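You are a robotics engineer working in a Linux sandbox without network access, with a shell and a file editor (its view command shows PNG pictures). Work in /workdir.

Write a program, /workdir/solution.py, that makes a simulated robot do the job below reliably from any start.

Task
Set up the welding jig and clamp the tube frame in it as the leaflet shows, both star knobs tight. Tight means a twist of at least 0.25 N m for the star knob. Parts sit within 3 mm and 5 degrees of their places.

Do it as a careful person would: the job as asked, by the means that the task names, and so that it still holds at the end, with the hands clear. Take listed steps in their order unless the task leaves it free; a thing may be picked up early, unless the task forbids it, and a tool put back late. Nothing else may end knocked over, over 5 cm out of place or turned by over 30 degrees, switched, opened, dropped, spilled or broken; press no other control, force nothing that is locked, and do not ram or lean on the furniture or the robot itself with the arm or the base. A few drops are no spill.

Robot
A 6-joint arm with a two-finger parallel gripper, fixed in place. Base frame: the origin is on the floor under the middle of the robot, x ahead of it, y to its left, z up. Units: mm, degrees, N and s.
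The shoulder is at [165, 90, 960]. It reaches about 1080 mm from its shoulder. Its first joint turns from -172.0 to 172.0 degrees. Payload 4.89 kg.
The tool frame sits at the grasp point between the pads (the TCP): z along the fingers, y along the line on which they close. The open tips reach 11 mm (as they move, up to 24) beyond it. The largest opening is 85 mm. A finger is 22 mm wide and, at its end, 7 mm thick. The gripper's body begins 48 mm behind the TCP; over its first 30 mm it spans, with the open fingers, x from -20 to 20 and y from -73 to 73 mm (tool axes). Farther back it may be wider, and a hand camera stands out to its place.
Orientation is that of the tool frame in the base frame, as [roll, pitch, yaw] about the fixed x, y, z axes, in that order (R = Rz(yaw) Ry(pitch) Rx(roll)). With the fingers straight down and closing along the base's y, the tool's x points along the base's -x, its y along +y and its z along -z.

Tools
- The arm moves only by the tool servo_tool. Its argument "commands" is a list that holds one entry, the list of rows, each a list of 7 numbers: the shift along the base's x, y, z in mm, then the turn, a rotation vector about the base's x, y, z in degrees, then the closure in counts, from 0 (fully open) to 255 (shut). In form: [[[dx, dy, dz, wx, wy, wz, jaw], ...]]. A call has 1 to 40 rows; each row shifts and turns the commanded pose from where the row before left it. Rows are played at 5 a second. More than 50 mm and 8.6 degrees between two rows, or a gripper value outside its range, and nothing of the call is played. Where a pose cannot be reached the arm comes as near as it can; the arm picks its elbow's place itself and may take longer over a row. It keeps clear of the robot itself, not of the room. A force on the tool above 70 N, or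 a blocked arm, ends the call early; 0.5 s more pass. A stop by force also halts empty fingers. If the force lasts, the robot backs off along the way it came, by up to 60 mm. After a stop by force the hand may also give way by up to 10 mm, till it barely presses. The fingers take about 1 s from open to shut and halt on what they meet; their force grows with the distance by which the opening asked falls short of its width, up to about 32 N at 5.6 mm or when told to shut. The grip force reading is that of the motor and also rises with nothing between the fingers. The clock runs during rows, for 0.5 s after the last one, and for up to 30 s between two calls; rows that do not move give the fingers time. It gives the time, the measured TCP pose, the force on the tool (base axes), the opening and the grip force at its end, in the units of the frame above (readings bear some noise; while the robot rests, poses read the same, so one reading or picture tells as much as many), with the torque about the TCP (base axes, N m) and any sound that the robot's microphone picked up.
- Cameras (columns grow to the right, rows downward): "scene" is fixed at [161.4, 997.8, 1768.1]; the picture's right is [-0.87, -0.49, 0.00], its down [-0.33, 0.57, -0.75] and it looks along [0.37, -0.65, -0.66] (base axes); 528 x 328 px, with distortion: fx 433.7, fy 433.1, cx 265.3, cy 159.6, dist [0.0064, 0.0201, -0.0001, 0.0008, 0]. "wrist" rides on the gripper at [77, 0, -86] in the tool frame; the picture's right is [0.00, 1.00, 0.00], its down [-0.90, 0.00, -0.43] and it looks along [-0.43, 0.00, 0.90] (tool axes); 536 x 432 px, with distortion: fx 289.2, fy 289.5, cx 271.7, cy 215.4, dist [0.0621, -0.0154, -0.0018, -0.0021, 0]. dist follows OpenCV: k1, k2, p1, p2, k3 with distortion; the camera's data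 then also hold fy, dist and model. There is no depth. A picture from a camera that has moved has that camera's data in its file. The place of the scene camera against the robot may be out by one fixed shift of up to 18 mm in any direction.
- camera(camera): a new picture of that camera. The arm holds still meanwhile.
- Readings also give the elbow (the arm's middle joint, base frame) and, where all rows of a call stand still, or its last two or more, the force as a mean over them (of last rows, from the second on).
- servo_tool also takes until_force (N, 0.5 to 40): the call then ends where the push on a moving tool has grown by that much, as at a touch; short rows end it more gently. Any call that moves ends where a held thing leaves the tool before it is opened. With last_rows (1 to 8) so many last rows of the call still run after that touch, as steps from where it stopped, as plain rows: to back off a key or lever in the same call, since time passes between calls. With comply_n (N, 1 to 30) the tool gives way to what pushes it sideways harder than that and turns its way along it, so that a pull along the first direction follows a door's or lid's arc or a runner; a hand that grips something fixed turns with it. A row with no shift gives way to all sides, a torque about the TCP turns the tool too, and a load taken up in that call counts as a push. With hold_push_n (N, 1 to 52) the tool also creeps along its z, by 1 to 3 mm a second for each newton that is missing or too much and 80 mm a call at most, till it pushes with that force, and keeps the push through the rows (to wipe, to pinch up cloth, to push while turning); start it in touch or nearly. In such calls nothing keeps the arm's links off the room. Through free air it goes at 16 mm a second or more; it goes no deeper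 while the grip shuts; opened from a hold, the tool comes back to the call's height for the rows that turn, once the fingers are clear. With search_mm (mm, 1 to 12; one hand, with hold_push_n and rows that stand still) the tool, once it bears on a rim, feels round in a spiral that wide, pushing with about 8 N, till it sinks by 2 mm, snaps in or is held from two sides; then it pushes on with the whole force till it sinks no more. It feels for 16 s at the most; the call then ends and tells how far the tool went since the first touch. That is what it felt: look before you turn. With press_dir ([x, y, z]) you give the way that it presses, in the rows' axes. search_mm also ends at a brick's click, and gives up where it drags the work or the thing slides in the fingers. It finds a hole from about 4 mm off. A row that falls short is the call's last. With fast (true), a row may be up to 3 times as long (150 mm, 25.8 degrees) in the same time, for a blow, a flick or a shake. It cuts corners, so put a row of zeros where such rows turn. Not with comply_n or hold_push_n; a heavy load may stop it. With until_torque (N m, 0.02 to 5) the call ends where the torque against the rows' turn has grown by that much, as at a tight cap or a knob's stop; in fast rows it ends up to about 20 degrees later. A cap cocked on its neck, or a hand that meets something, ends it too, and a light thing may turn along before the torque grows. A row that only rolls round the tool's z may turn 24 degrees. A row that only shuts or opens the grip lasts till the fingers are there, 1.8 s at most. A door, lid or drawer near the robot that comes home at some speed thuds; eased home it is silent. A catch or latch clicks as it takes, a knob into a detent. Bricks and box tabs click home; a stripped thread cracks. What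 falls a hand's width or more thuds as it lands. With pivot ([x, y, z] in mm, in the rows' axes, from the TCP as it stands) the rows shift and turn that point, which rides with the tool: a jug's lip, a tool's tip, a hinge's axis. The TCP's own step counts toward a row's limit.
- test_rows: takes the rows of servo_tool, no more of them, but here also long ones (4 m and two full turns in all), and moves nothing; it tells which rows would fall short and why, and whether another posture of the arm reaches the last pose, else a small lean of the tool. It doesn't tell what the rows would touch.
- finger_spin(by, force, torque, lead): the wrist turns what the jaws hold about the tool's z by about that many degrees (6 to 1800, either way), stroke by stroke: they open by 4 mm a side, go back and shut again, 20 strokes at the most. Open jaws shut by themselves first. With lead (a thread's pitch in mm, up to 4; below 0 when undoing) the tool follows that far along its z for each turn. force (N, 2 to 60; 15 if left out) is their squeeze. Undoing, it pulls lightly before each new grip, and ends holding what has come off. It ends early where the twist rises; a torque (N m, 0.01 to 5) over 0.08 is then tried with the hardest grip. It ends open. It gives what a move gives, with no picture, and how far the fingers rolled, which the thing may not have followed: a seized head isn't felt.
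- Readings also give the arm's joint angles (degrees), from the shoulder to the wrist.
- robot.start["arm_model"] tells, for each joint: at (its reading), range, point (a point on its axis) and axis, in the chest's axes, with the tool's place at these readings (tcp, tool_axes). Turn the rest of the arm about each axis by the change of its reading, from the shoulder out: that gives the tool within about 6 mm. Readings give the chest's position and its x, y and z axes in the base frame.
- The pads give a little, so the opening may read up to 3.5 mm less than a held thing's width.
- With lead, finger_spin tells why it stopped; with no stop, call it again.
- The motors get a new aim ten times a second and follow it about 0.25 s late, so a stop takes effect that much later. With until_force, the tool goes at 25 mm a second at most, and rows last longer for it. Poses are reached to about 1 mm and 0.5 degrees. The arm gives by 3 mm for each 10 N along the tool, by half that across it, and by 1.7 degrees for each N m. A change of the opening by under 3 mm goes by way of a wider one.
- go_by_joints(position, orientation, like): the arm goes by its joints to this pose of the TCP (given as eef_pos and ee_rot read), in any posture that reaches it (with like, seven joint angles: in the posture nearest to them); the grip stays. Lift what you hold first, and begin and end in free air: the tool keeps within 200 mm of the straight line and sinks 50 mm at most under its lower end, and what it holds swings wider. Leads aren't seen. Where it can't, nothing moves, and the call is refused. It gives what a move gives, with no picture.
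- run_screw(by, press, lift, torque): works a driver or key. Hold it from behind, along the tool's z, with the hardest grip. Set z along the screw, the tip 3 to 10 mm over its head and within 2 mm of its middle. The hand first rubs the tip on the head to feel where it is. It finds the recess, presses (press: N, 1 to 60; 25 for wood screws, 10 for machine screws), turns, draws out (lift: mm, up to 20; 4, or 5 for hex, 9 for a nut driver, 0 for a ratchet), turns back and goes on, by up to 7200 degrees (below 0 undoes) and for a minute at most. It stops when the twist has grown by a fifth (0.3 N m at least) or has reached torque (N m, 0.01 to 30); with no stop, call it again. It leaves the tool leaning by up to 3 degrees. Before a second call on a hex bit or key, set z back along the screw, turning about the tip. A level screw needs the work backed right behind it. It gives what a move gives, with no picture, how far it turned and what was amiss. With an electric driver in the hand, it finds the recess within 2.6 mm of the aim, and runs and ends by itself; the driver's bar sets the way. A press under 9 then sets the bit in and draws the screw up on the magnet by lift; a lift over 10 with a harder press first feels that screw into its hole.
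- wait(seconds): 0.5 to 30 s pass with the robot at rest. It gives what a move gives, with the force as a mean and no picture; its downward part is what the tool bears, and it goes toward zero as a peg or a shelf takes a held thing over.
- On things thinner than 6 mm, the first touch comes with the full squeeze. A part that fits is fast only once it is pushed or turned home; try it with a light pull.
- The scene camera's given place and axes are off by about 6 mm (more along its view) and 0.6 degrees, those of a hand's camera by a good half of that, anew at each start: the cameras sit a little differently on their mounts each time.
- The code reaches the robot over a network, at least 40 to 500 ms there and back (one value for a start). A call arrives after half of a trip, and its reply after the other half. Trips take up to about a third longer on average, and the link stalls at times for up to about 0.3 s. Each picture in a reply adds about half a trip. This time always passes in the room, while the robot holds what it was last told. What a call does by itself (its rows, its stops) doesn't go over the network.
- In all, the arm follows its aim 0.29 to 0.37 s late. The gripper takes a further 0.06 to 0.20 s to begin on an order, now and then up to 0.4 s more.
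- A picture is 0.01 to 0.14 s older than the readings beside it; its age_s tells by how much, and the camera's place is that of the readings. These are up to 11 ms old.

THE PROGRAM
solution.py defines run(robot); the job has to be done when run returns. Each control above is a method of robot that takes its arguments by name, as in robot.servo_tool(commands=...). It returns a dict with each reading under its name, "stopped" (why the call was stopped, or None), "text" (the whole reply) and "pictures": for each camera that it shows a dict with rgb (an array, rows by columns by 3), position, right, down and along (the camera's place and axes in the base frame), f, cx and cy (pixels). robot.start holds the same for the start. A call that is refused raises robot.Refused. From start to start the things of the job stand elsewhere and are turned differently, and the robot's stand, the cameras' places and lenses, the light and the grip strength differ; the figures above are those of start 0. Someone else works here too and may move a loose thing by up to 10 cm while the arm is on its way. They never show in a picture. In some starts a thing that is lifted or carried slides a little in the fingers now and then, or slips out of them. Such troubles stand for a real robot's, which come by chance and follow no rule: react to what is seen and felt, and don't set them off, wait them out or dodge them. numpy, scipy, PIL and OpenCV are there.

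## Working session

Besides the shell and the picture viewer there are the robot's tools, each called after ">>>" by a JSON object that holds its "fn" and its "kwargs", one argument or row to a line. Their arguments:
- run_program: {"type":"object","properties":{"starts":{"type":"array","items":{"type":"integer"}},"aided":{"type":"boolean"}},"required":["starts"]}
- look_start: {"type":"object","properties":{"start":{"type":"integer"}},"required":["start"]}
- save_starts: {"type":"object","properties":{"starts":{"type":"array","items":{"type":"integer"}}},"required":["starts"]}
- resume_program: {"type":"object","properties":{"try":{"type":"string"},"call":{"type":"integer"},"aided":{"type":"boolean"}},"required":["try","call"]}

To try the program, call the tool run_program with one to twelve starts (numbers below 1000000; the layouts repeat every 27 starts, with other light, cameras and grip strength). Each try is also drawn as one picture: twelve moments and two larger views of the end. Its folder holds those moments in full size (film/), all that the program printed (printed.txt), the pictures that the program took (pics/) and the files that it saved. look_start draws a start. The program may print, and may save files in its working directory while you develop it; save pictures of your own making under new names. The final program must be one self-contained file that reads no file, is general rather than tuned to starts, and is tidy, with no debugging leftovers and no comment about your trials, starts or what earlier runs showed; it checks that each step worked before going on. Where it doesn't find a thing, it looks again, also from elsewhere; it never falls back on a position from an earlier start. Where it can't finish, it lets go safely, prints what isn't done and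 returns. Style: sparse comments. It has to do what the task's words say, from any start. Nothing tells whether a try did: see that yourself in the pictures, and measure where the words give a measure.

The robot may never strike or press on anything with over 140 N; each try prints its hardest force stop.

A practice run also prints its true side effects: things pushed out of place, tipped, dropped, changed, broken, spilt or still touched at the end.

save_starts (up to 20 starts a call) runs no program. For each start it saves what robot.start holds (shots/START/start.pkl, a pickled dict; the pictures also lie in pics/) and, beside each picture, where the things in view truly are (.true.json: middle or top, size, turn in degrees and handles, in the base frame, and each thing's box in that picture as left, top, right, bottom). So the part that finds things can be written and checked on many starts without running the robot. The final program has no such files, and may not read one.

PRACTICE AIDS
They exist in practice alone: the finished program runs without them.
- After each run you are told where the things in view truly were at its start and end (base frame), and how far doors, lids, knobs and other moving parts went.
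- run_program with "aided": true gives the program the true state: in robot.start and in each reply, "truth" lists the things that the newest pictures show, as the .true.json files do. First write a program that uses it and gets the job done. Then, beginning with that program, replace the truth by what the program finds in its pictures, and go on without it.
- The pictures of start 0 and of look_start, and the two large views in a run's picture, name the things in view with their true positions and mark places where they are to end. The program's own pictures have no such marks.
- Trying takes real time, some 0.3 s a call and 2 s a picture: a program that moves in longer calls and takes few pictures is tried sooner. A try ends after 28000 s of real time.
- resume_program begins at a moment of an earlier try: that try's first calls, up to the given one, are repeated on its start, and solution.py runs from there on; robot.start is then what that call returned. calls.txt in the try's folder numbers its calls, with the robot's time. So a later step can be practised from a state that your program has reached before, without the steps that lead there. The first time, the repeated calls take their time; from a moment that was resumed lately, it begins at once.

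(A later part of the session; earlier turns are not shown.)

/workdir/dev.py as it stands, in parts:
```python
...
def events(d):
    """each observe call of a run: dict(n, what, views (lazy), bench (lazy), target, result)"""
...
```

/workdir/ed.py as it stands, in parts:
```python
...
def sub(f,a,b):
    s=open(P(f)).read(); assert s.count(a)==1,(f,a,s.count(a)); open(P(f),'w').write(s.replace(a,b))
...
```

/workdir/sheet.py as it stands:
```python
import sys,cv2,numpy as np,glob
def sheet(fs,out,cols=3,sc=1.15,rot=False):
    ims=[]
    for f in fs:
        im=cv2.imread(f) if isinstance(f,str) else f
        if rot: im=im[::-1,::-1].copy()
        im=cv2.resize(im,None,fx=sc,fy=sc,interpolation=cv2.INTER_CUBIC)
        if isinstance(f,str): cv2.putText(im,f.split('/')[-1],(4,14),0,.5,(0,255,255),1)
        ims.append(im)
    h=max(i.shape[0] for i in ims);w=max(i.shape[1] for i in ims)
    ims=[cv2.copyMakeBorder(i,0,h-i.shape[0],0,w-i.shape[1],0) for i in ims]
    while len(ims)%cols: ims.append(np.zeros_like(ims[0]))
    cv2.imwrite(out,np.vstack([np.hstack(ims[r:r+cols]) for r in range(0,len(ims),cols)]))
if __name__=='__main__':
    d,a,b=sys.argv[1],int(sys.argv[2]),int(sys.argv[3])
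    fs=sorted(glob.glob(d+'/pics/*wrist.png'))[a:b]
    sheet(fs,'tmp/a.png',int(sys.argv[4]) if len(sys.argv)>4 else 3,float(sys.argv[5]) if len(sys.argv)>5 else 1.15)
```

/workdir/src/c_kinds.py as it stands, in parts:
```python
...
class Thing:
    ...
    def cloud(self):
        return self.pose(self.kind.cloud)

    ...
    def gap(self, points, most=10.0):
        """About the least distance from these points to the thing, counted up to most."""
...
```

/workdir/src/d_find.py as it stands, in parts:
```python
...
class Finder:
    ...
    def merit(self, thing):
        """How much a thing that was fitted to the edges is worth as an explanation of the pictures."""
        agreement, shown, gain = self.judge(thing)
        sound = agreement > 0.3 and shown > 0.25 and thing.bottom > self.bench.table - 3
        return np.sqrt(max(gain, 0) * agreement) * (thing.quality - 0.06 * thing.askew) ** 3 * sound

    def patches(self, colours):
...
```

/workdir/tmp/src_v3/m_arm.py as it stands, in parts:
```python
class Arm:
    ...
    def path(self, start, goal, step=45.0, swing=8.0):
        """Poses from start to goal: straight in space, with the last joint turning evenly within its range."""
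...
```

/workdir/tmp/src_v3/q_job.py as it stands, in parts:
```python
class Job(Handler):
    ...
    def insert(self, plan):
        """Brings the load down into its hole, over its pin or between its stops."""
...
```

```bash
cd /workdir && cat src/p_job.py src/q_job.py src/z_run.py
```

```text
# Where a tube is first set down, seen from its place: off its stops and clear of the other tubes' ends.
ROOMY = {LONG_TUBE: Pose(-2.5 * Y), SHORT_TUBE: Pose(np.array([-11.6, 5.6, 0]), turn(UP, -8))}
TWIST = 0.45
FAR_SPOTS = ((330, -330), (330, -580), (100, -640), (-120, -620), (-130, -120), (-130, 120), (-120, 620), (100, 620),
             (330, 560), (330, 320), (220, 120), (220, -120))


class Handler:
    """Finds, takes, carries and sets down the loose parts."""

    def __init__(self, arm, bench):
        self.arm, self.bench = arm, bench
        self.planner = Planner(arm, bench)
        self.held = None
        self.width = 0.0
        self.last_seen = {}

    def travel(self, goal):
        self.arm.go(*self.planner.way(goal, self.held), step=20 if self.held else 45)

    def overview(self, tool):
        """A pose over this grip from which a long part shows from end to end."""
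        return self.planner.raised(Pose(tool([45, 0, -185]), tool.R), None)

    def pictures(self, spots, *how):
        self.arm.set_opening(85)
        return survey(self.arm, self.bench.jig, self.travel, spots, *how)

    def study(self, thing):
        """Forgets how a thing lies and works that out anew, from three sides."""
        spot = self.bench.jig.inverse()(thing.centre)[:2]
        self.last_seen[thing.kind] = thing.centre
        views = [view for swing, steepest in ((70, 32), (-70, 32), (0, 8))
                 for view in self.pictures([spot], 320 if thing.kind.long else 250, swing, steepest)]
        if thing in self.bench.loose:
            self.bench.loose.remove(thing)
        if views:
            self.bench.observe(views)

    def search(self, kind):
        """Looks for a missing part: first round where it was last, then all over the bench."""
        bench = self.bench
        spot = bench.jig.inverse()(self.last_seen.get(kind, bench.jig.p))[:2]
        around = np.clip(spot + ring(140, 0, 5)[:, :2], (-130, -600), (330, 600))
        for spots, *how in (([spot], 360), (around, 300), (SURVEY_SPOTS, 390), (FAR_SPOTS, 330), (SURVEY_SPOTS, 330, 70, 26)):
            views = self.pictures(spots, *how) if bench.lacks(kind) else []
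            for thing in bench.observe(views) if views else ():
                if thing.kind is kind and thing in bench.loose:
                    self.study(thing)

    def inspect(self, thing, pose):
        self.arm.set_opening(85)
        self.travel(pose)
        self.last_seen[thing.kind] = thing.centre
        new = self.bench.observe([self.arm.look()], focus=thing)
        if thing not in self.bench.loose:
            for other in new:
                if other.kind is thing.kind and other in self.bench.loose:
                    self.study(other)
            raise Trouble(f"the {thing.kind.name} is no longer where it was")

    def take(self, thing, goal, rough=False):
        """Looks at the thing from close by and grips it in a way that suits the goal; returns that plan."""
        planner = self.planner
        plan = planner.plan(thing, goal, rough)
        if plan and thing.kind.long:
            self.inspect(thing, self.overview(plan.pick))
            plan = planner.plan(thing, goal, rough)
        if plan:
            self.inspect(thing, planner.standoff(plan.pick))
            plan = planner.plan(thing, goal, rough)
        if not plan:
            raise Trouble(f"there is no room to grip the {thing.kind.name}")
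        if not self.grip(thing, plan):
            self.study(thing)
            raise Trouble(f"the fingers missed the {thing.kind.name}")
        self.bench.loose.remove(thing)
        return plan

    def grip(self, thing, plan):
        """Closes the fingers on the thing; False, with the hand drawn back, if that fails."""
        arm, standoff = self.arm, self.planner.standoff(plan.pick)
        arm.set_opening(plan.open_to_pick)
        if np.linalg.norm(arm.aim.p - standoff.p) > 25 or np.linalg.norm(turn_between(arm.aim.R, standoff.R)) > 10:
            self.travel(standoff)
        else:
            arm.play(arm.route([standoff]), rest=2)
        blocked = arm.move(plan.pick, step=5, until_force=6) and (plan.pick.p - arm.pose.p) @ plan.pick.R[:, 2] > 3
        if not blocked:
            arm.settle(plan.pick, 0.8)
            arm.fingers(0)
        if blocked or abs(arm.opening - plan.grip.width) > 4.5:
            self.planner.failed.append(plan.pick)
            self.withdraw(plan.open_to_pick)
            return False
        nominal = plan.grip.tool.inverse()
        measured = arm.pose.inverse() @ plan.pick @ nominal
        self.held = Thing(thing.kind, Pose(np.array([measured.p[0], nominal.p[1], measured.p[2]]), nominal.R))
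        self.width = arm.opening
        return True

    def withdraw(self, opening):
        arm = self.arm
        arm.fingers(opening)
        self.held = None
        arm.go(self.planner.standoff(arm.aim, 30), step=10)
        arm.go(self.planner.standoff(arm.aim, 45), step=25)

    def holding(self):
        return self.held is not None and self.arm.opening > 0.6 * self.width

    def check_hold(self):
        if not self.holding():
            raise Trouble(f"the {self.held.kind.name} has left the fingers")

    def aim_load(self, plan):
        """Measures how the load sits in the fingers; returns the tool's pose that brings it to the plan's goal."""
        self.check_hold()
        view = self.arm.look()
        if self.held.kind not in TUBES:
            self.held.pose = seat_in_fingers(self.held, view)
        return self.put(plan).moved(jig_offset(view, self.bench.jig) * self.bench.plate.covers(plan.put.p))

    def put(self, plan):
        return plan.put @ plan.grip.tool.inverse() @ self.held.pose.inverse()

    def lower(self, tool, above, beyond):
        """Lowers the load till it bears; returns by how much it stops short of this pose."""
        if not self.arm.move(tool.moved(above * UP), step=10, until_force=8):
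            self.arm.settle(tool.moved(above * UP), 0.4)
            self.arm.move(tool.moved(-beyond * UP), step=2.5, until_force=8)
        self.check_hold()
        return self.arm.pose.p[2] - tool.p[2]

    def set_down(self, plan):
        """Leaves the load on the bench top; returns it as a loose thing."""
        self.travel(plan.put.moved(30 * UP))
        thing = Thing(self.held.kind, plan.put @ plan.grip.tool.inverse())
        if self.lower(self.aim_load(plan), 6, 20 * (thing.bottom < self.bench.table + 2)) > 12:
            self.bench.unknown.append(thing)
            raise Trouble(f"something is in the way where the {thing.kind.name} was to stand")
        self.withdraw(plan.open_to_leave)
        self.bench.loose.append(thing)
        return thing

    def shift(self, thing, place):
        """Puts a loose thing down at another place on the bench."""
        self.study(self.set_down(self.take(thing, place, rough=True)))

    def drag(self, thing):
        """Presses the finger tips on a thing that can't be gripped and draws it away from what hems it in."""
        arm, planner = self.arm, self.planner
        points = planner.obstacles(thing.centre, thing)
        points = points[points[:, 2] > thing.bottom + 3]
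        room = lambda way: sum(Thing(thing.kind, thing.pose.moved(far * way)).gap(points, 30) for far in (5, 15, 35))
        way = max((level(yaw) for yaw in range(0, 360, 15)), key=lambda way: room(way) - way @ level(arm.facing(thing.centre)))
        axes = [tool_axes(arm.facing(thing.centre) + swing, lean) for lean in (0, 15, 30) for swing in (0, 90, -90)]
        tools = [Pose(np.r_[thing.centre[:2], thing.top] - tip_reach(0) * R[:, 2], R) for R in axes]
        tool = next((tool for tool in tools if planner.stance(tool, 0, points, (0,))), None)
        if not tool:
            raise Trouble(f"the {thing.kind.name} is out of the fingers' reach")
        arm.set_opening(0)
        self.travel(planner.standoff(tool))
        arm.move(planner.standoff(tool, -8), step=4, until_force=4)
        arm.move(arm.aim.moved(30 * way), step=3, hold_push_n=6)
        arm.aim = arm.pose
        self.withdraw(0)
        self.study(thing)

    def free(self, things, goal):
        """Does one move toward having one of these things ready to go to the goal."""
        planner, bench = self.planner, self.bench
        for thing in things:
            place = planner.stopover(thing, goal)
            if place:
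                return self.shift(thing, place)
        for thing in things:
            gaps = {other: thing.gap(other.cloud(), 50) for other in bench.loose if other is not thing}
            for other in sorted((other for other in gaps if gaps[other] < 50), key=gaps.get):
                place = planner.stopover(other)
                if place:
                    return self.shift(other, place)
        self.drag(things[0])

    def choose(self, kind, goal):
        """A part of this kind that can go to the goal in one grip. If none can, one is made ready."""
        planner, bench = self.planner, self.bench
        for _ in range(8):
            if all(thing.kind is not kind for thing in bench.loose):
                self.search(kind)
            things = sorted((thing for thing in bench.loose if thing.kind is kind),
                            key=lambda thing: (not thing.upright, np.linalg.norm(thing.centre - self.arm.base)))
            if not things:
                raise Missing(f"no {kind.name} is to be seen")
            askew = [thing for thing in bench.loose if thing.askew]
            plans = [(plan.cost + np.linalg.norm(thing.centre - goal.p) / 500, thing) for thing in things
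                     for plan in [planner.plan(thing, goal, limit=6)] if plan]
            place = askew and planner.stopover(askew[0])
            if place:
                self.shift(askew[0], place)
            elif plans:
                return min(plans, key=lambda option: option[0])[1]
            else:
                self.free(things, goal)
        raise Trouble(f"no {kind.name} can be gripped")

    def recover(self):
        """Frees the hand after a mishap and finds what has gone missing."""
        arm, held = self.arm, self.held
        if self.holding():
            arm.go(self.planner.raised(arm.aim, held), step=10)
            plan = self.planner.parking(held, self.width)
            if not plan:
                raise Trouble(f"there is no room to put down the {held.kind.name}")
            self.study(self.set_down(plan))
        elif held:
            self.last_seen[held.kind], self.held = arm.pose(held.centre), None
            arm.wait(2.0)
        while self.last_seen:
            kind = next(iter(self.last_seen))
            self.search(kind)
            self.last_seen.pop(kind)


class Job(Handler):
    """Mounts the parts in the leaflet's order and checks each of them."""

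    def __init__(self, arm, bench):
        super().__init__(arm, bench)
        self.goals = {}

    def open_places(self):
        return [(kind, place) for kind, places in PLACES.items() for place in places
                if not any(place is taken for taken in self.goals.values())]

    def feel_in(self, tool):
        """Works a part that has caught on an edge down into its place; returns by how much it stops short."""
        arm = self.arm
        arm.play([arm.aim] * 3, hold_push_n=10, search_mm=4, press_dir=[0, 0, -1])
        arm.aim = arm.pose
        arm.move(Pose(np.r_[arm.pose.p[:2], tool.p[2] - 12], tool.R), step=2.5, until_force=8)
        self.check_hold()
        return arm.pose.p[2] - tool.p[2]

    def insert(self, plan):
        """Brings the load down into its hole, over its pin or between its stops."""
        kind = self.held.kind
        for _ in range(3):
            self.travel(plan.put.moved((ENTRY[kind] + 20) * UP))
            tool = self.aim_load(plan)
            short = self.lower(tool, ENTRY[kind] + 2, 12)
            if short > 2 and kind not in TUBES + (KNOB,):
                short = self.feel_in(tool)
            if short < (ENTRY[KNOB] + 8 if kind is KNOB else min(ENTRY[kind] - 7, 18)):
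                return tool
            self.arm.go(tool.moved((ENTRY[kind] + 20) * UP), step=5)
        raise Trouble(f"the {kind.name} does not go into its place")

    def tighten(self, tool):
        """Screws the knob down; whether it took the full twist."""
        for _ in range(4):
            why = self.arm.spin(1800, force=15, torque=TWIST) or ""
            if "torque asked for" in why or self.arm.pose.p[2] < tool.p[2] - 3:
                break
        return "torque asked for" in why

    def over(self, thing, other_side=False):
        """A pose from which the camera has a clear view of a mounted part."""
        yaws = heading(thing.pose.R[:, 0]) + np.array([0, 180]) if thing.kind.long else self.arm.facing(thing.centre) + np.array([0, 100])
        tools = sorted((Pose(thing.centre + 15 * UP, tool_axes(yaw)) for yaw in yaws), key=lambda tool: abs(self.arm.roll(tool)))
        tool = tools[1] if other_side and self.arm.reaches(tools[1]) else tools[0]
        return self.overview(tool) if thing.kind.long else self.planner.raised(self.planner.standoff(tool, 100), None)

    def measure(self, thing):
        """Corrects a mounted part's pose from a new picture; False if it isn't there."""
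        self.arm.set_opening(85)
        for other_side in (False, True):
            self.travel(self.over(thing, other_side))
            view = self.arm.look()
            offset = jig_offset(view, self.bench.jig)
            seen = Thing(thing.kind, thing.pose.moved(offset))
            if seat_on_jig(seen, view) > 0.55:
                thing.pose = seen.pose.moved(-offset)
                return True
        return False

    def errors(self, thing):
        """How far, in mm and degrees, a mounted part is from its place."""
        goal = self.bench.jig @ self.goals[thing]
        swing = wrap(heading(thing.pose.R[:, 0]) - heading(goal.R[:, 0]), 180) * thing.kind.long
        return np.linalg.norm(np.maximum(thing.pose.p - goal.p, [-np.inf, -np.inf, 0])), abs(swing)

    def nudge(self, thing):
        """Grips a part that sits near its place and moves it home."""
        arm, goal = self.arm, self.bench.jig @ self.goals[thing]
        plan = self.planner.correction(thing, goal @ Pose(0.3 * Y) if thing.kind in TUBES else goal)
        if plan and self.grip(thing, plan):
            tool = self.put(plan)
            if thing.kind.long:
                arm.move(tool, step=2, until_force=10)
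                arm.settle(tool, 0.5)
            else:
                self.feel_in(tool)
            self.withdraw(plan.open_to_leave)
            thing.pose = goal

    def true_up(self, thing, within):
        """Checks a mounted part and corrects it. One that is gone or can't be corrected counts as loose again."""
        for attempt in range(4):
            if not self.measure(thing):
                break
            distance, swing = self.errors(thing)
            if distance < min(within + 0.5 * attempt, 2.7) and swing < 2.5:
                return
            if attempt == 3 or thing.kind is KNOB:
                break
            self.nudge(thing)
        self.reject(thing)

    def reject(self, thing):
        if thing.kind is KNOB:
            self.unscrew(thing)
        self.bench.mounted.remove(thing)
        del self.goals[thing]
        if not self.held:
            self.study(thing)
        raise Trouble(f"the {thing.kind.name} does not sit in its place")

    def unscrew(self, thing):
        plan = self.planner.correction(thing, thing.pose)
        if plan and self.grip(thing, plan):
            for _ in range(3):
                if self.arm.spin(-1800, force=30) and self.arm.opening < self.width + 6:
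                    break
            self.arm.fingers(0)

    def mount(self, kind, place):
        goal = self.bench.jig @ place
        first = goal @ ROOMY[kind] if kind in TUBES else goal
        plan = self.take(self.choose(kind, first), first)
        tool = self.insert(plan)
        fast = kind is not KNOB or self.tighten(tool)
        thing = Thing(kind, first)
        self.bench.mounted.append(thing)
        self.goals[thing] = place
        self.withdraw(plan.open_to_leave + 6 * (kind is KNOB))
        if not fast:
            self.reject(thing)
        self.true_up(thing, 1.2 if kind in TUBES else 1.6)

    def long_parts(self):
        return [thing for thing in self.bench.mounted if thing.kind.long]

    def do(self):
        """Works through the leaflet; returns why it had to give up, or None."""
        mishaps, checked = [], set()
        while self.open_places():
            kind, place = self.open_places()[0]
            try:
                if mishaps:
                    self.recover()
                if kind in (LOCATOR, CLAMP, KNOB) and kind not in checked:
                    for thing in self.long_parts():
                        self.true_up(thing, 1.8)
                    checked.add(kind)
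                self.mount(kind, place)
                mishaps = []
            except Trouble as trouble:
                mishaps.append(trouble)
                if len(mishaps) > 8 or sum(isinstance(mishap, Missing) for mishap in mishaps) > 1:
                    return trouble
        return None

    def faults(self):
        """What a last look shows to be amiss with the frame and the clamps."""
        return [f"a {thing.kind.name} is off its place" for thing in self.long_parts()
                if not self.measure(thing) or np.any(np.greater(self.errors(thing), (3, 5)))]

    def stand_clear(self):
        """Leaves any load on the bench and lifts the hand away from the work."""
        self.last_seen = {}
        if self.holding():
            self.recover()
        self.arm.set_opening(85)
        self.travel(Pose(self.bench.jig([-120, 0, 260]), tool_axes(self.arm.facing(self.bench.jig.p))))


def run(robot):
    arm, job, faults = Arm(robot), None, []
    try:
        job = Job(arm, explore(arm))
        trouble = job.do()
        faults += [str(trouble)] if trouble else job.faults()
        job.stand_clear()
    except Trouble as trouble:
        faults.append(str(trouble))
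    left = [kind.name for kind, _ in job.open_places()] if job else [kind.name for kind in KINDS]
    if left:
        faults.append("still to be mounted: " + ", ".join(left))
    print("Not done: " + "; ".join(faults) if faults else "The frame is clamped in the jig and both knobs are tight.")
```

```bash
cd /workdir && cat t30.py par.sh t31.py; cat devtail.py; cat build.py; cat ed.py; ls data | tail -30
```

```text
# replay observes: t30.py RUN[:n,n..] ... ; env W=study|search|inspect
from dev import *
import sys
sh=lambda s:re.sub(r'(\d\d)\.\d(?=[],])',r'\1',s).replace(', ',',')
ims=[]
for a in sys.argv[1:]:
    d,_,ns=a.partition(':'); d=d if '_' in d else '014_start'+d
    for e in events(d):
        if ns and str(e['n']) not in ns.split(',') or not ns and e['what'] not in os.environ.get('W','study'): continue
        V,B,f=setup(e); t=time.time(); old=list(B.loose)
        new=B.observe(V,focus=f if e['what']=='inspect' else None); gone=[x for x in old if x not in B.loose]
        if os.environ.get('Q') and not new and not gone and e['result']=='[]': continue
        print(d[9:],e['n'],e['what'][:3],len(V),f'{time.time()-t:.0f}s',sh(show(new)),'GONE '+sh(show(gone)) if gone else '','| was',sh(e['result'])[:90] if not os.environ.get('NW') else '',flush=True)
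        for x in new[:1] if ns else ():
            for v in V[-3:]:
                w=300 if not x.kind.long else 600
                ims.append(label(cv2.resize(crop(overlay(v,[x]),2*v.project(x.centre),w,w),(280,280),interpolation=cv2.INTER_AREA),f"{d[9:]}:{e['n']}"))
if ims: sheet(ims,os.environ.get('O','tmp/a.png'),6,1)
#!/bin/bash
# par.sh "args1" "args2" : two t30 replays in parallel, pictures stacked in tmp/a.png
export OMP_NUM_THREADS=1 OPENBLAS_NUM_THREADS=1
rm -f tmp/a.png tmp/p1.png tmp/p2.png
O=tmp/p1.png timeout ${T:-560} python -u t30.py $1 > tmp/o1.txt 2>&1 &
O=tmp/p2.png timeout ${T:-560} python -u t30.py $2 > tmp/o2.txt 2>&1
wait; cat tmp/o1.txt tmp/o2.txt
python -c "
import cv2,numpy as np,os
a=[cv2.imread(f) for f in ('tmp/p1.png','tmp/p2.png') if os.path.exists(f)]
if a: cv2.imwrite('tmp/a.png',np.vstack(a))"
# t31.py RUN N kind x y z : debug identify near a point
from dev import *
import sys
d,n,kn=sys.argv[1],int(sys.argv[2]),sys.argv[3]; p=np.array(list(map(float,sys.argv[4:7])))
K=next(k for k in KINDS if k.name.startswith(kn)); V,B,f=setup(event(d if '_' in d else '014_start'+d,n))
F=Finder(B,V,B.mounted+B.loose)
ims=[]
for v in V[:6]: ims+=[cv2.resize(crop(x,v.project(p),120,120),None,fx=2.3,fy=2.3) for x in (bgr(v),cv2.cvtColor(((F.maps[v][K.colour]+1)*127).astype(np.uint8),cv2.COLOR_GRAY2BGR))]
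sheet(ims,'tmp/a.png',6,1)
c=0
for radius,_,v,px,col in F.patches({'steel','red','brass','rust'}):
    if np.linalg.norm(v.project(p)-px)<30 and (col==K.colour or K is KNOB) and c<int(os.environ.get('N',2)):
        c+=1; print('seed',V.index(v),px,col,round(radius,1),v.sample(F.maps[v][K.colour],[px]))
        for g in F.guesses(v,px,K,True):
            s=F.seek(g); print('  ',show(g),'->',show(s),np.round(F.judge(s),2),round(F.merit(s),1))


import pickle as _pk, time as _time, traceback as _tb, base64 as _b64
class Recorder:
    def __init__(s, robot, n0=0):
        s.r, s.start, s.Refused, s.n, s.calls, s.n0 = robot, robot.start, robot.Refused, n0, [], n0
        s.f = open('log.txt', 'w', buffering=1); s.states = {}; s.notes = []
    def __getattr__(s, name):
        def call(**k):
            r = getattr(s.r, name)(**k); s.n += 1
            s.calls.append((name, k, {a: b for a, b in r.items() if a != 'pictures'}))
            if name == 'camera': s.say('cam')
            else:
                rows = np.array(k['commands'][0]) if 'commands' in k else np.zeros((0, 7))
                o = ' '.join(f'{a}={b}' for a, b in k.items() if a != 'commands')
                s.say(f"{name[:5]} n{len(rows)} d{rows[:, :3].sum(0).round(1).tolist()} j{rows[-1, 6] if len(rows) else 0:.0f} {o} -> t{r['time']:.0f} {r['eef_pos']} {r['ee_rot']} F{r['force']} M{r['moment']} o{r['opening']} {r['stopped'] or ''}"
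                      + (' ' + repr(r['text'][:700]) if name == 'finger_spin' or 'search_mm' in k or 'sound' in r['text'] else ''))
            return r
        return call
    def say(s, *a): print(s.n, *a, file=s.f)
def _pack(t): return t and (t.kind.name, t.pose.p, t.pose.R, t.askew)
def _state(job):
    a, b = job.arm, job.bench
    return dict(mount=a.mount, bias=a.bias, jaw=a.jaw, aim=(a.aim.p, a.aim.R), pose=(a.pose.p, a.pose.R), opening=a.opening, jig=(b.jig.p, b.jig.R), wood=b.wood, rack=_pack(b.rack), leaflet=_pack(b.leaflet),
                loose=[_pack(t) for t in b.loose], mounted=[_pack(t) for t in b.mounted], held=_pack(job.held))
def _unpack(t): return t and Thing({k.name: k for k in KINDS + (RACK, LEAFLET)}[t[0]], Pose(np.array(t[1]), np.array(t[2])), askew=len(t) > 3 and t[3])
def _bench(st):
    b = Bench(Pose(*map(np.array, st['jig'])), np.array(st['wood'])); b.rack, b.leaflet = _unpack(st['rack']), _unpack(st['leaflet'])
    if b.rack: b.solids.append(b.rack)
    b.loose, b.mounted = [_unpack(t) for t in st['loose']], [_unpack(t) for t in st['mounted']]
    return b
def _show(x):
    if isinstance(x, Thing): return f'{x.kind.name}@{x.centre.round(1).tolist()}' + ('' if x.upright else f'ax{x.pose.R[:, 2].round(2).tolist()}') + '~' * x.askew + (f'q{x.quality:.2f}' if x.quality else '')
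    if isinstance(x, Pose): return str(x.p.round(1).tolist())
    if isinstance(x, Kind): return x.name
    if isinstance(x, Plan): return f'plan(c{x.cost:.1f} t{np.degrees(np.arccos(min(-x.pick.R[2, 2], 1))):.0f},{np.degrees(np.arccos(min(-x.put.R[2, 2], 1))):.0f} w{x.grip.width:.0f}{"X" * int(x.grip.across[2] > .9)} o{x.open_to_pick:.0f},{x.open_to_leave:.0f})'
    if isinstance(x, View): return 'view'
    if isinstance(x, np.ndarray): return str(x.round(2).tolist())
    if isinstance(x, float): return f'{x:.2f}'
    if isinstance(x, (list, tuple)): return '[' + ', '.join(map(_show, x)) + ']'
    return str(x)[:60]
_REC = None; _JOB = None
def _trace(owner, name):
    f = getattr(owner, name) if owner else globals()[name]
    def g(*a, **k):
        global _JOB
        if owner in (Job, Handler): _JOB = a[0]
        if name in ('mount', 'recover', 'faults'): _REC.states[_REC.n] = _state(a[0]); _dump()
        if name == 'look' and _JOB: _REC.notes.append((_REC.n + 1, _state(_JOB), [x.name for x in _tb.extract_stack() if x.name != 'g'][-4:]))
        if owner in (Job, Handler): _REC.say('>', name, *map(_show, a[1:]))
        try: r = f(*a, **k)
        except Trouble as e: _REC.say('!', name, e); raise
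        if r is not None and name != 'look': _REC.say('<', name, _show(r))
        return r
    setattr(owner, name, g) if owner else globals().__setitem__(name, g)
for _c in (Job, Handler):
    for _n in list(vars(_c)):
        if callable(getattr(_c, _n)) and _n not in ('__init__', 'travel', 'overview', 'put', 'holding', 'check_hold', 'over', 'open_places', 'long_parts', 'pictures', 'withdraw'): _trace(_c, _n)
_trace(None, 'seat_on_jig')
_INJECT = {}
_travel = Handler.travel
def _drop_travel(self, goal):
    if self.held and self.holding() and _tb.extract_stack()[-3].name == 'g' and _tb.extract_stack()[-2].name == 'insert':
        key = int(abs(sum(_REC.start.get('scene_at') or _REC.r.start['pictures']['scene']['position'])) * 10 + .5)
        rng = _REC.__dict__.setdefault('rng', np.random.default_rng(key + _INJECT.get('seed', 0)))
        todo = _INJECT.get(key, {}).get(self.held.kind.name, [])
        far = todo.pop(0) if todo else 0
        if far:
            way = self.planner.way(goal, self.held); poses = self.arm.route(way[:-1], 20); k = len(self.arm.route(way[:1], 20))
            n = int(np.clip(k + rng.random() * far / 20 if far > 0 else len(poses) + (.25 + .75 * rng.random()) * far / 20, min(k, len(poses) - 1), len(poses) - 1))
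            _REC.say('INJECT', self.held.kind.name)
            if n > 30: self.arm.play(poses[:n - 10]); poses, n = poses[n - 10:], 10
            rows = [np.r_[b.p - a.p, turn_between(a.R, b.R), 255 if i < n - 1 else np.clip((85.2 - self.width - 12) / .337, 0, 255)].tolist() for i, (a, b) in enumerate(zip([self.arm.aim] + poses, poses[:n + 2]))]
            self.arm.note(_REC.servo_tool(commands=[rows[:40]])); self.arm.aim = self.arm.pose; self.arm.fingers(self.width + 12); self.arm.fingers(0)
            raise Trouble('injected drop')
    _travel(self, goal)
Handler.travel = _drop_travel
_trace(Arm, 'look'); _trace(Bench, 'observe'); _trace(None, 'jig_offset'); _trace(None, 'seat_in_fingers')
def _dump(): _pk.dump(dict(calls=_REC.calls, states=_REC.states, notes=_REC.notes, n0=_REC.n0, start={a: b for a, b in _REC.start.items() if a != 'pictures'}), open('rec.pkl', 'wb'))
_RESUME = None
_run = run
def run(robot):
    global _REC, explore
    _REC = Recorder(robot, _RESUME['n'] if _RESUME else 0)
    if _RESUME:
        _REC.start = dict(_RESUME['start'])
        def explore(arm):
            st = _RESUME['state']
            arm.mount, arm.bias, arm.jaw, arm.opening = np.array(st['mount']), np.array(st['bias']), st['jaw'], st['opening']
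            arm.aim, arm.pose = Pose(*map(np.array, st['aim'])), Pose(*map(np.array, st['pose']))
            return _bench(st)
        init = Job.__init__
        def init2(self, arm, bench):
            init(self, arm, bench); self.held = _unpack(_RESUME['state']['held']); self.width = 20
            for t in bench.mounted: self.goals[t] = min(PLACES[t.kind], key=lambda p: np.linalg.norm(bench.jig(p.p) - t.pose.p))
            if self.held: self.recover()
        Job.__init__ = init2
    try: _run(_REC)
    except Exception: print(_tb.format_exc()[-300:]); _REC.say(_tb.format_exc())
    finally: _dump(); print('calls', _REC.n, 'cpu', round(_time.process_time()))
# build.py            -> clean solution;  build.py dev -> with recorder;  build.py dev RUN CALL -> resume state
import glob,sys,pickle,base64
src=''.join(open(f).read() for f in sorted(glob.glob('/workdir/src/[a-z]_*.py')))
a=sys.argv[1:]
if a:
    tail=open('/workdir/devtail.py').read()
    if len(a)>2:
        R=pickle.load(open(f'/workdir/runs/{a[1]}/rec.pkl','rb')); n=int(a[2])
        tail=tail.replace('_RESUME = None','_RESUME = _pk.loads(_b64.b64decode(%r))'%base64.b64encode(pickle.dumps(dict(n=n,state=R['states'][n],start=R['start']))))
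    import os
    if os.environ.get('INJECT'):
        import json
        N=dict(sto='stop pin',lon='long tube',sho='short tube',loc='locating pin',bar='hinge barrel',cla='bridge clamp',was='washer',kno='star knob')
        key=lambda s:int(abs(sum(pickle.load(open(f'/workdir/shots/{s}/start.pkl','rb'))['pictures']['scene']['position']))*10+.5)
        I={(key(s) if s!='seed' else s):({N[k]:v for k,v in d.items()} if s!='seed' else d) for s,d in eval(os.environ['INJECT']).items()}
        tail=tail.replace('_INJECT = {}','_INJECT = '+repr(I))
    src+=tail
open('/workdir/solution.py','w').write(src)
def P(f): return '/workdir/'+(f if f.startswith(('dev','build','summ')) else 'src/'+f)
def sub(f,a,b):
    s=open(P(f)).read(); assert s.count(a)==1,(f,a,s.count(a)); open(P(f),'w').write(s.replace(a,b))
def between(f,a,b,new):
    s=open(P(f)).read(); i=s.index(a); j=s.index(b,i) if b else len(s); open(P(f),'w').write(s[:i]+new+s[j:])
010_start12
010_start13
010_start17
010_start21
010_start22
010_start4
010_start5
010_start7
```

```bash
cd /workdir && cat dev.py summ.py; cat t6.py
```

```text
import glob,pickle,json,cv2,numpy as np,time
for _f in sorted(glob.glob('/workdir/src/[a-y]_*.py')): exec(compile(open(_f).read(),_f,'exec'))
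from sheet import sheet
import os
RD=lambda d: f'data/{d}' if os.path.exists(f'data/{d}') else f'runs/{d}'
def tool_of(r): return Pose(np.array(r['eef_pos'],float),Rotation.from_euler('xyz',r['ee_rot'],degrees=True).as_matrix())
def pload(f):
    c=json.load(open(f.replace('.png','.json'))); c['rgb']=cv2.imread(f)[:,:,::-1].copy(); return c
def vload(f,mount=np.zeros(6),opening=85): return View(pload(f),mount,opening)
def wr(d): return sorted(glob.glob(f'{RD(d)}/pics/*wrist.png'),key=lambda f:int(f.split('/')[-1].split('_')[0]))
def bgr(v): return np.ascontiguousarray(v.rgb[:,:,::-1].astype(np.uint8))
def cont(im,m,c=(0,255,0)): cv2.drawContours(im,cv2.findContours(m.astype(np.uint8),cv2.RETR_LIST,cv2.CHAIN_APPROX_NONE)[0],-1,c,1); return im
def load_survey(d):
    L=pickle.load(open(f'{RD(d)}/log.pkl','rb'))
    return Pose(L['jig'][0],turn(UP,L['jig'][1])),[vload(f,L['mount']) for f in wr(d)[-18:]],L
SURV=[d.split('/')[-1] for d in sorted(glob.glob('data/010_*'))]
TN={'stop pin':'stop pin','long tube':'long frame tube','short tube':'short frame tube','locating pin':'locating pin','hinge barrel':'hinge barrel','bridge clamp':'bridge clamp','washer':'thick washer','star knob':'star knob'}
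def overlay(v,things,c=(0,255,0)):
    im=cv2.resize(bgr(v),None,fx=2,fy=2,interpolation=cv2.INTER_CUBIC)
    for t in things:
        if v.frames(t.cloud()).any():
            for p in t.outline(v,3)[1]:
                q=(p*2+.5).round().astype(int)
                if 0<=q[0]<im.shape[1]-1 and 0<=q[1]<im.shape[0]-1: im[q[1]:q[1]+2,q[0]:q[0]+2]=c
    return im
_t=open('/workdir/devtail.py').read()
exec(_t[_t.index('def _unpack'):_t.index('_REC = None')])
def rec(d): return pickle.load(open(f'{RD(d)}/rec.pkl','rb'))
def looks(d,tag=None):
    """(call, view, bench, held, state, stack) of each look after the survey"""
    R=rec(d)
    cams=[R['n0']+i+1 for i,c in enumerate(R['calls']) if c[0]=='camera']; files=wr(d)[1:] if not R['n0'] else wr(d)[-len(cams):]
    for n,st,stack in R['notes']:
        if tag and not any(t in stack for t in tag.split('|')): continue
        f=files[cams.index(n)] if n in cams[:len(files)] else ''
        if os.path.exists(f): yield n,vload(f,np.array(st['mount']),st['opening']),_bench(st),_unpack(st['held']),st,stack
def crop(im,c,w,h):
    x,y=int(np.clip(c[0]-w//2,0,im.shape[1]-w)),int(np.clip(c[1]-h//2,0,im.shape[0]-h)); return im[y:y+h,x:x+w].copy()
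def label(im,s): cv2.putText(im,s,(4,16),0,.55,(0,255,255),1,cv2.LINE_AA); return im
def at(d,n):
    for x in looks(d):
        if x[0]==n: return x
def evid(B,v,c):
    m=B.evidence(v)[c]; return cv2.cvtColor(((m+1)*127).astype(np.uint8),cv2.COLOR_GRAY2BGR)
def half(im): return cv2.resize(im,None,fx=.5,fy=.5,interpolation=cv2.INTER_AREA)
def truth(d):
    k=int(d.split('start')[1])%27; T={}
    for f in glob.glob(f'shots/{k}/pics/*.true.json')+glob.glob(f'shots/{k+27}/pics/*.true.json'):
        for t in json.load(open(f))['things']: T[(t['name'],round(t['centre'][0]/8),round(t['centre'][1]/8))]=t
    return list(T.values())
def terr(t,T):
    c=[np.linalg.norm((t.centre-x['centre'])[:2]) for x in T if x['name']==TN[t.kind.name]]
    return min(c) if c else -1
def survey_views(d):
    R=rec(d); st=R['states'][min(R['states'])]; n=min(R['states'])
    k=sum(c[0]=='camera' for c in R['calls'][:n]); return [vload(f,np.array(st['mount'])) for f in wr(d)[1:k+1]],_bench(st)

import re
def events(d):
    """each observe call of a run: dict(n, what, views (lazy), bench (lazy), target, result)"""
    R=rec(d); cams=[R['n0']+i+1 for i,c in enumerate(R['calls']) if c[0]=='camera']; files=dict(zip(cams,wr(d)[1:]))
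    notes={n:(st,stack) for n,st,stack in R['notes']}
    out=[];pend=[];ctx=None
    for l in open(RD(d)+'/log.txt'):
        n,_,r=l.strip().partition(' ')
        if not n.isdigit(): continue
        n=int(n)
        if r.startswith(('> study','> inspect','> search')): ctx=r[2:]; pend=[]
        elif r=='cam': pend.append(n)
        elif r.startswith('< observe') and pend and pend[-1] in notes:
            what=ctx.split()[0]; m=re.match(r'\w+ ([a-z ]+)@\[([^\]]*)\]',ctx)
            out.append(dict(d=d,n=n,what=what,cams=[(k,files[k],notes[k][0]) for k in pend if k in notes],target=m and (m[1],np.array(eval(m[2]))),result=r[10:]))
            pend=[]
            if what=='study': ctx='search'
    return out
def setup(e):
    V=[vload(f,np.array(st['mount']),st['opening']) for _,f,st in e['cams']]; B=_bench(e['cams'][-1][2]); focus=None
    if e['target']:
        c=[t for t in B.loose if t.kind.name==e['target'][0] and np.linalg.norm(t.centre-e['target'][1])<1]
        if c: focus=c[0]
        if c and e['what']=='study': B.loose.remove(focus)
    return V,B,focus
def event(d,n): return next(e for e in events(d) if e['n']==n)
show,bench_of,unpack=_show,_bench,_unpack
import sys,glob,re
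for d in sorted(glob.glob(f'runs/{sys.argv[1]}_start*'),key=lambda s:int(s.split('start')[1])):
    if len(sys.argv)>2 and d.split('start')[1] not in sys.argv[2:]: continue
    out=[];last='';kind='';ins=False
    for l in open(d+'/log.txt'):
        n,_,r=l.strip().partition(' ')
        sh=lambda s:re.sub(r'(\d)\.\d(?=[],])',r'\1',s).replace(', ',',')
        if r.startswith('> mount'): kind=r[8:].split(' [')[0]
        if r.startswith('> insert'): ins=True
        if r.startswith('> set_down'): ins=False
        if r.startswith('! '):
            m=r.split(' ',2)[2][:60].replace('the ','').replace('arm stopped on its way: stopped in ','')
            if (n,m)!=last: out.append(f'{n}!{m}'); last=(n,m)
        elif r.startswith('< observe') and r!='< observe []': out.append(f'{n}+'+sh(r[11:-1])[:110]) if int(n)>60 or r.count('@')<15 else out.append(f'found {r.count("@")}')
        elif r.startswith(('> shift','> drag','> reject','> unscrew')): out.append(f'{n}'+r[2:].split('@')[0])
        elif r.startswith('> nudge') and 'tube' not in r: out.append(f'{n}'+r[2:].split('@')[0])
        elif r.startswith('> nudge'): out.append('n')
        elif r.startswith('INJECT'): out.append(n+r)
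        elif r.startswith('< feel_in'): out[-1]+=f'>{float(r[10:]):.0f}'
        elif r.startswith('< lower') and abs(float(r[8:])-(7.6 if kind=='star knob' and ins else 0))>2.0: out.append(f'{n}{kind[:3] if ins else "low"}{float(r[8:]):.0f}')
        elif r.startswith('< faults'): out.append('END'+r[9:])
        elif 'Error' in r: out.append(l.strip()[:100])
    print(d.split('/')[1],' '.join(out[:70]),'\n')
from dev import *
import sys,collections
for d in (sys.argv[1:] or SURV):
    jig,V,L=load_survey(d)
    B=Bench(jig,wood_tone(V[-9])); t=time.time()
    f=f'tmp/leaf_{d}.pkl'
    try: B.leaflet=Thing(LEAFLET,Pose(*pickle.load(open(f,'rb'))))
    except Exception: B.leaflet=B.find_leaflet(V[-11]); pickle.dump((B.leaflet.pose.p,B.leaflet.pose.R),open(f,'wb'))
    t=time.time(); F=Finder(B,V[-10:]); r=F.find([RACK]); t1=time.time()-t
    B.solids+=r[:1]; B.rack=r[0]; F=Finder(B,V[-10:])
    T=F.find(KINDS)
    q=jig.inverse()@r[0].pose
    print(d,len(r),q.p.round(1),round(r[0].quality,2),dict(collections.Counter(t.kind.name for t in T)).values(),len(T),'t',round(t1,1),round(time.time()-t,1))
    tr=[x for x in L['truth'] if x]; tr=tr[-1] if tr else json.load(open(f"shots/{d.split('start')[1]}/pics/000_scene.true.json"))['things']
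    out=[]
    for x in tr:
        c=[t for t in T if TN[t.kind.name]==x['name']]
        if x['name'] not in TN.values(): continue
        e=min([t.centre-x['centre'] for t in c] or [np.ones(3)*999],key=np.linalg.norm)
        if np.linalg.norm(e)>2.6: out.append((x['name'],x['centre'],e.round(1).tolist()))
    print('  ',out,[(t.kind.name,t.centre.round().tolist(),float(round(t.quality,2)),int(t.upright)) for t in T if t.quality<.7 or not t.upright])
    if sys.argv[1:]: sheet([overlay(v,T+r) for v in V[-10:]],'tmp/a.png',3,.6)
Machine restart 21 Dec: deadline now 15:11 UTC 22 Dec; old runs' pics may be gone
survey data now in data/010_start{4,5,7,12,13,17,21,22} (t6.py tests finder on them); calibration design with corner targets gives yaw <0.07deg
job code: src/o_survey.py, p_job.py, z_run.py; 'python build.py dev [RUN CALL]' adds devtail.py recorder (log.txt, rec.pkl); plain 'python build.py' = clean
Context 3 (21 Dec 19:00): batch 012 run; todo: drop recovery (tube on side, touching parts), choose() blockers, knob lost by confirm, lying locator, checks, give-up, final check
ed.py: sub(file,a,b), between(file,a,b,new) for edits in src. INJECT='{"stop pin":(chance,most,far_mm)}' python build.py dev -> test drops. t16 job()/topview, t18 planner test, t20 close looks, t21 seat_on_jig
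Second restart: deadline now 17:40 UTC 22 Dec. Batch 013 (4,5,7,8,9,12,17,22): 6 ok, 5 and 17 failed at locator
Context 4 (21 Dec 22:30): 'fingers missed' on tubes = real moves by someone else (fine). fixed over() bug, blocked test
INJECT='{start:dict(loc=[far,..])}' (far<0: near end of path; 0 = no drop that time). batch 014 = first injection batch
t30.py/par.sh: replay observe calls of a run (START:n,n); dev.events/setup/event; t26 pictures+evidence
```

```bash
cd /workdir && python - <<'E'
from ed import *
sub('d_find.py','''        sound = agreement > 0.3 and shown > 0.25 and thing.bottom > self.bench.table - 3
        return np.sqrt(max(gain, 0) * agreement) * (thing.quality - 0.06 * thing.askew) ** 3 * sound
''','''        sound = agreement > 0.3 and (shown > 0.25 or thing.quality > 0.66) and thing.bottom > self.bench.table - 3
        if sound and thing.askew:
            sound = -3 < min(other.gap(thing.cloud()) for other in self.known) < 6
        return np.sqrt(max(gain, 0) * agreement) * (thing.quality - 0.06 * thing.askew) ** 3 * sound
''')
E
python summ.py 014 13 21 | cut -c1-1500; python - <<'E'
import sys; sys.path.insert(0,'/workdir')
import os; os.chdir('/workdir')
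from dev import *
for d in ('014_start13','014_start21'):
    print(d,[(e['n'],e['what'][:3],len(e['cams'])) for e in events(d) if e['what']!='inspect'])
E
```

```text
014_start13 found 20 50!row 12: held thin 53+stop pin@[925,-217,752]ax[0.46,0.89,0]q0.96 58+stop pin@[926,-217,752]ax[0.47,0.88,0]q0.99 71sto-2 135sto-2 154sto-2 159shift stop pin 185+stop pin@[570,-548,752]ax[1,0.01,0]q0.92 185shift stop pin 215+stop pin@[570,510,766]q1.00 227sto-2 n n n 357!row 8: held thing 360+short tube@[624,488,752]ax[-0.38,0.92,0]q1.00 366+short tube@[623,488,752]ax[0.38,-0.93,0]q1.00 366shift short tube 389+short tube@[586,372,752]ax[1,-0.09,0]q0.99 389shift short tube 418+short tube@[587,369,752]ax[1,-0.04,0]q0.98 418shift short tube 430!row 12: held thin 433+short tube@[622,366,752]q0.98 439+short tube@[622,366,752]q0.95 n 500loc-2 592bri14>-0 616bri14>0 685INJECT star knob 688!injected drop 774shift star knob 800+star knob@[630,269,753]q0.98,star knob@[817,-23,790]ax[0.84,0.54,0]q0.90 824shift star knob 826!star knob is no longer where it was 989!no star knob is to be seen 1070!no star knob is to be seen 

014_start21 found 20 127sto18>-2 151sto-2 n n n n 296loc-2 314loc-2 397bri14>-0 411INJECT washer 414!injected drop 417+washer@[635,-345,784]ax[-0,0.71,0]q1.00 423+washer@[1046,-1,752]ax[-0.51,0.86,0]q0.82,washer@[963,174,745]q0.73,washer@[995,75,752]ax[-0,0.71,0]q0.69 443!washer is no longer where it was 513+washer@[638,-349,777]q1.00 549+washer@[629,-337,809]ax[-0,0.91,0]~q0.86 555+washer@[1010,61,745]q0.62,washer@[1042,39,745]q0.62 557!washer is no longer where it was 627+washer@[639,-348,784]ax[-0.86,0.51,0]q1.00 633+washer@[1058,22,745]q0.71 635!washer is no longer where it was 667+washer@[629,-336,809]ax[-0.38,0.92,0.09]~q0.86 673+washer@[1095,-54,745]q0.75,washer@[913,131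,745]q0.92,washer@[1048,-32,745]q0.64 675!washer is no longer where it was 677!washer is no longer where it was 707+washer@[630,-336,809]ax[-0.41,0.91,0]~q0.82 713+washer@[1034,31,745]q0.67 715!washer is no longer where it was 727+washer@[799,-204,784]ax[-0.69,-0.72,0]q0.61 769+washer@[645,-327,784]ax[-0.98,0.21,0]q1.00 797+washer@[638,-349,777]q1.00 803+washer@[979,159,745]q0.78 805!washer is no longer where it was 875+washer@[638,-348,784]ax[-0,0.71,0]q1.00 911+washer@[629,-337,809]ax[-0.39,0.92,0.09]~q0.89 917+washer@[961,128,745]q0.62 919!washer is no longer where it was 951+washer@[629,-337,809]ax[-0,0.91,0]~q0.83 957+washer@[987,153,745]q0.80 959!washer is no longer where it was 

014_start13 [(53, 'sea', 1), (58, 'stu', 2), (185, 'stu', 3), (215, 'stu', 3), (360, 'sea', 1), (366, 'stu', 3), (389, 'stu', 3), (418, 'stu', 3), (433, 'sea', 1), (439, 'stu', 3), (692, 'sea', 1), (702, 'sea', 5), (726, 'sea', 10), (747, 'sea', 8), (774, 'sea', 10), (800, 'stu', 3), (828, 'sea', 1), (838, 'sea', 5), (862, 'sea', 10), (880, 'sea', 8), (901, 'sea', 10), (904, 'sea', 1), (918, 'sea', 5), (944, 'sea', 10), (965, 'sea', 8), (989, 'sea', 10), (992, 'sea', 1), (1004, 'sea', 5), (1028, 'sea', 10), (1048, 'sea', 8), (1070, 'sea', 10)]
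014_start21 [(417, 'sea', 1), (423, 'stu', 3), (445, 'sea', 1), (455, 'sea', 5), (475, 'sea', 10), (491, 'sea', 8), (511, 'sea', 10), (513, 'sea', 1), (519, 'stu', 3), (529, 'sea', 5), (549, 'sea', 10), (555, 'stu', 3), (559, 'sea', 1), (569, 'sea', 5), (589, 'sea', 10), (605, 'sea', 8), (625, 'sea', 10), (627, 'sea', 1), (633, 'stu', 3), (637, 'sea', 1), (647, 'sea', 5), (667, 'sea', 10), (673, 'stu', 3), (679, 'sea', 1), (687, 'sea', 4), (707, 'sea', 10), (713, 'stu', 3), (717, 'sea', 1), (727, 'sea', 5), (733, 'stu', 3), (753, 'sea', 10), (769, 'sea', 8), (775, 'stu', 3), (795, 'sea', 10), (797, 'sea', 1), (803, 'stu', 3), (807, 'sea', 1), (817, 'sea', 5), (837, 'sea', 10), (853, 'sea', 8), (873, 'sea', 10), (875, 'sea', 1), (881, 'stu', 3), (891, 'sea', 5), (911, 'sea', 10), (917, 'stu', 3), (921, 'sea', 1), (931, 'sea', 5), (951, 'sea', 10), (957, 'stu', 3)]
```

```bash
cd /workdir && NW=1 ./par.sh "21:417,423,445,519,555,633" "13:692,702,800,828 19:212"
```

```text
21 417 sea 1 9s [washer@[627,-333,813]q0.82]  | was 
21 423 stu 3 12s [washer@[627,-332,814]~q0.90]  | was 
21 445 sea 1 0s []  | was 
21 519 stu 3 9s [washer@[627,-332,813]q0.84]  | was 
21 555 stu 3 9s [washer@[627,-332,813]q0.84]  | was 
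21 633 stu 3 6s [washer@[627,-332,813]q0.81]  | was 
13 692 sea 1 6s [star knob@[769,39,810]q0.70]  | was 
13 702 sea 5 40s [star knob@[769,39,810]q0.67]  | was 
13 800 stu 3 44s [star knob@[687,132,756]ax[-0.01,-0.88,0.47]q0.49,star knob@[630,269,753]q0.98]  | was 
13 828 sea 1 6s [star knob@[769,39,810]~q0.71]  | was 
19 212 stu 3 48s [long tube@[718,97,798]ax[0.46,-0.7,0.55]~q0.77] GONE [locating pin@[861,188,750]ax[0.71,0.69,-0.12]] | was 
```

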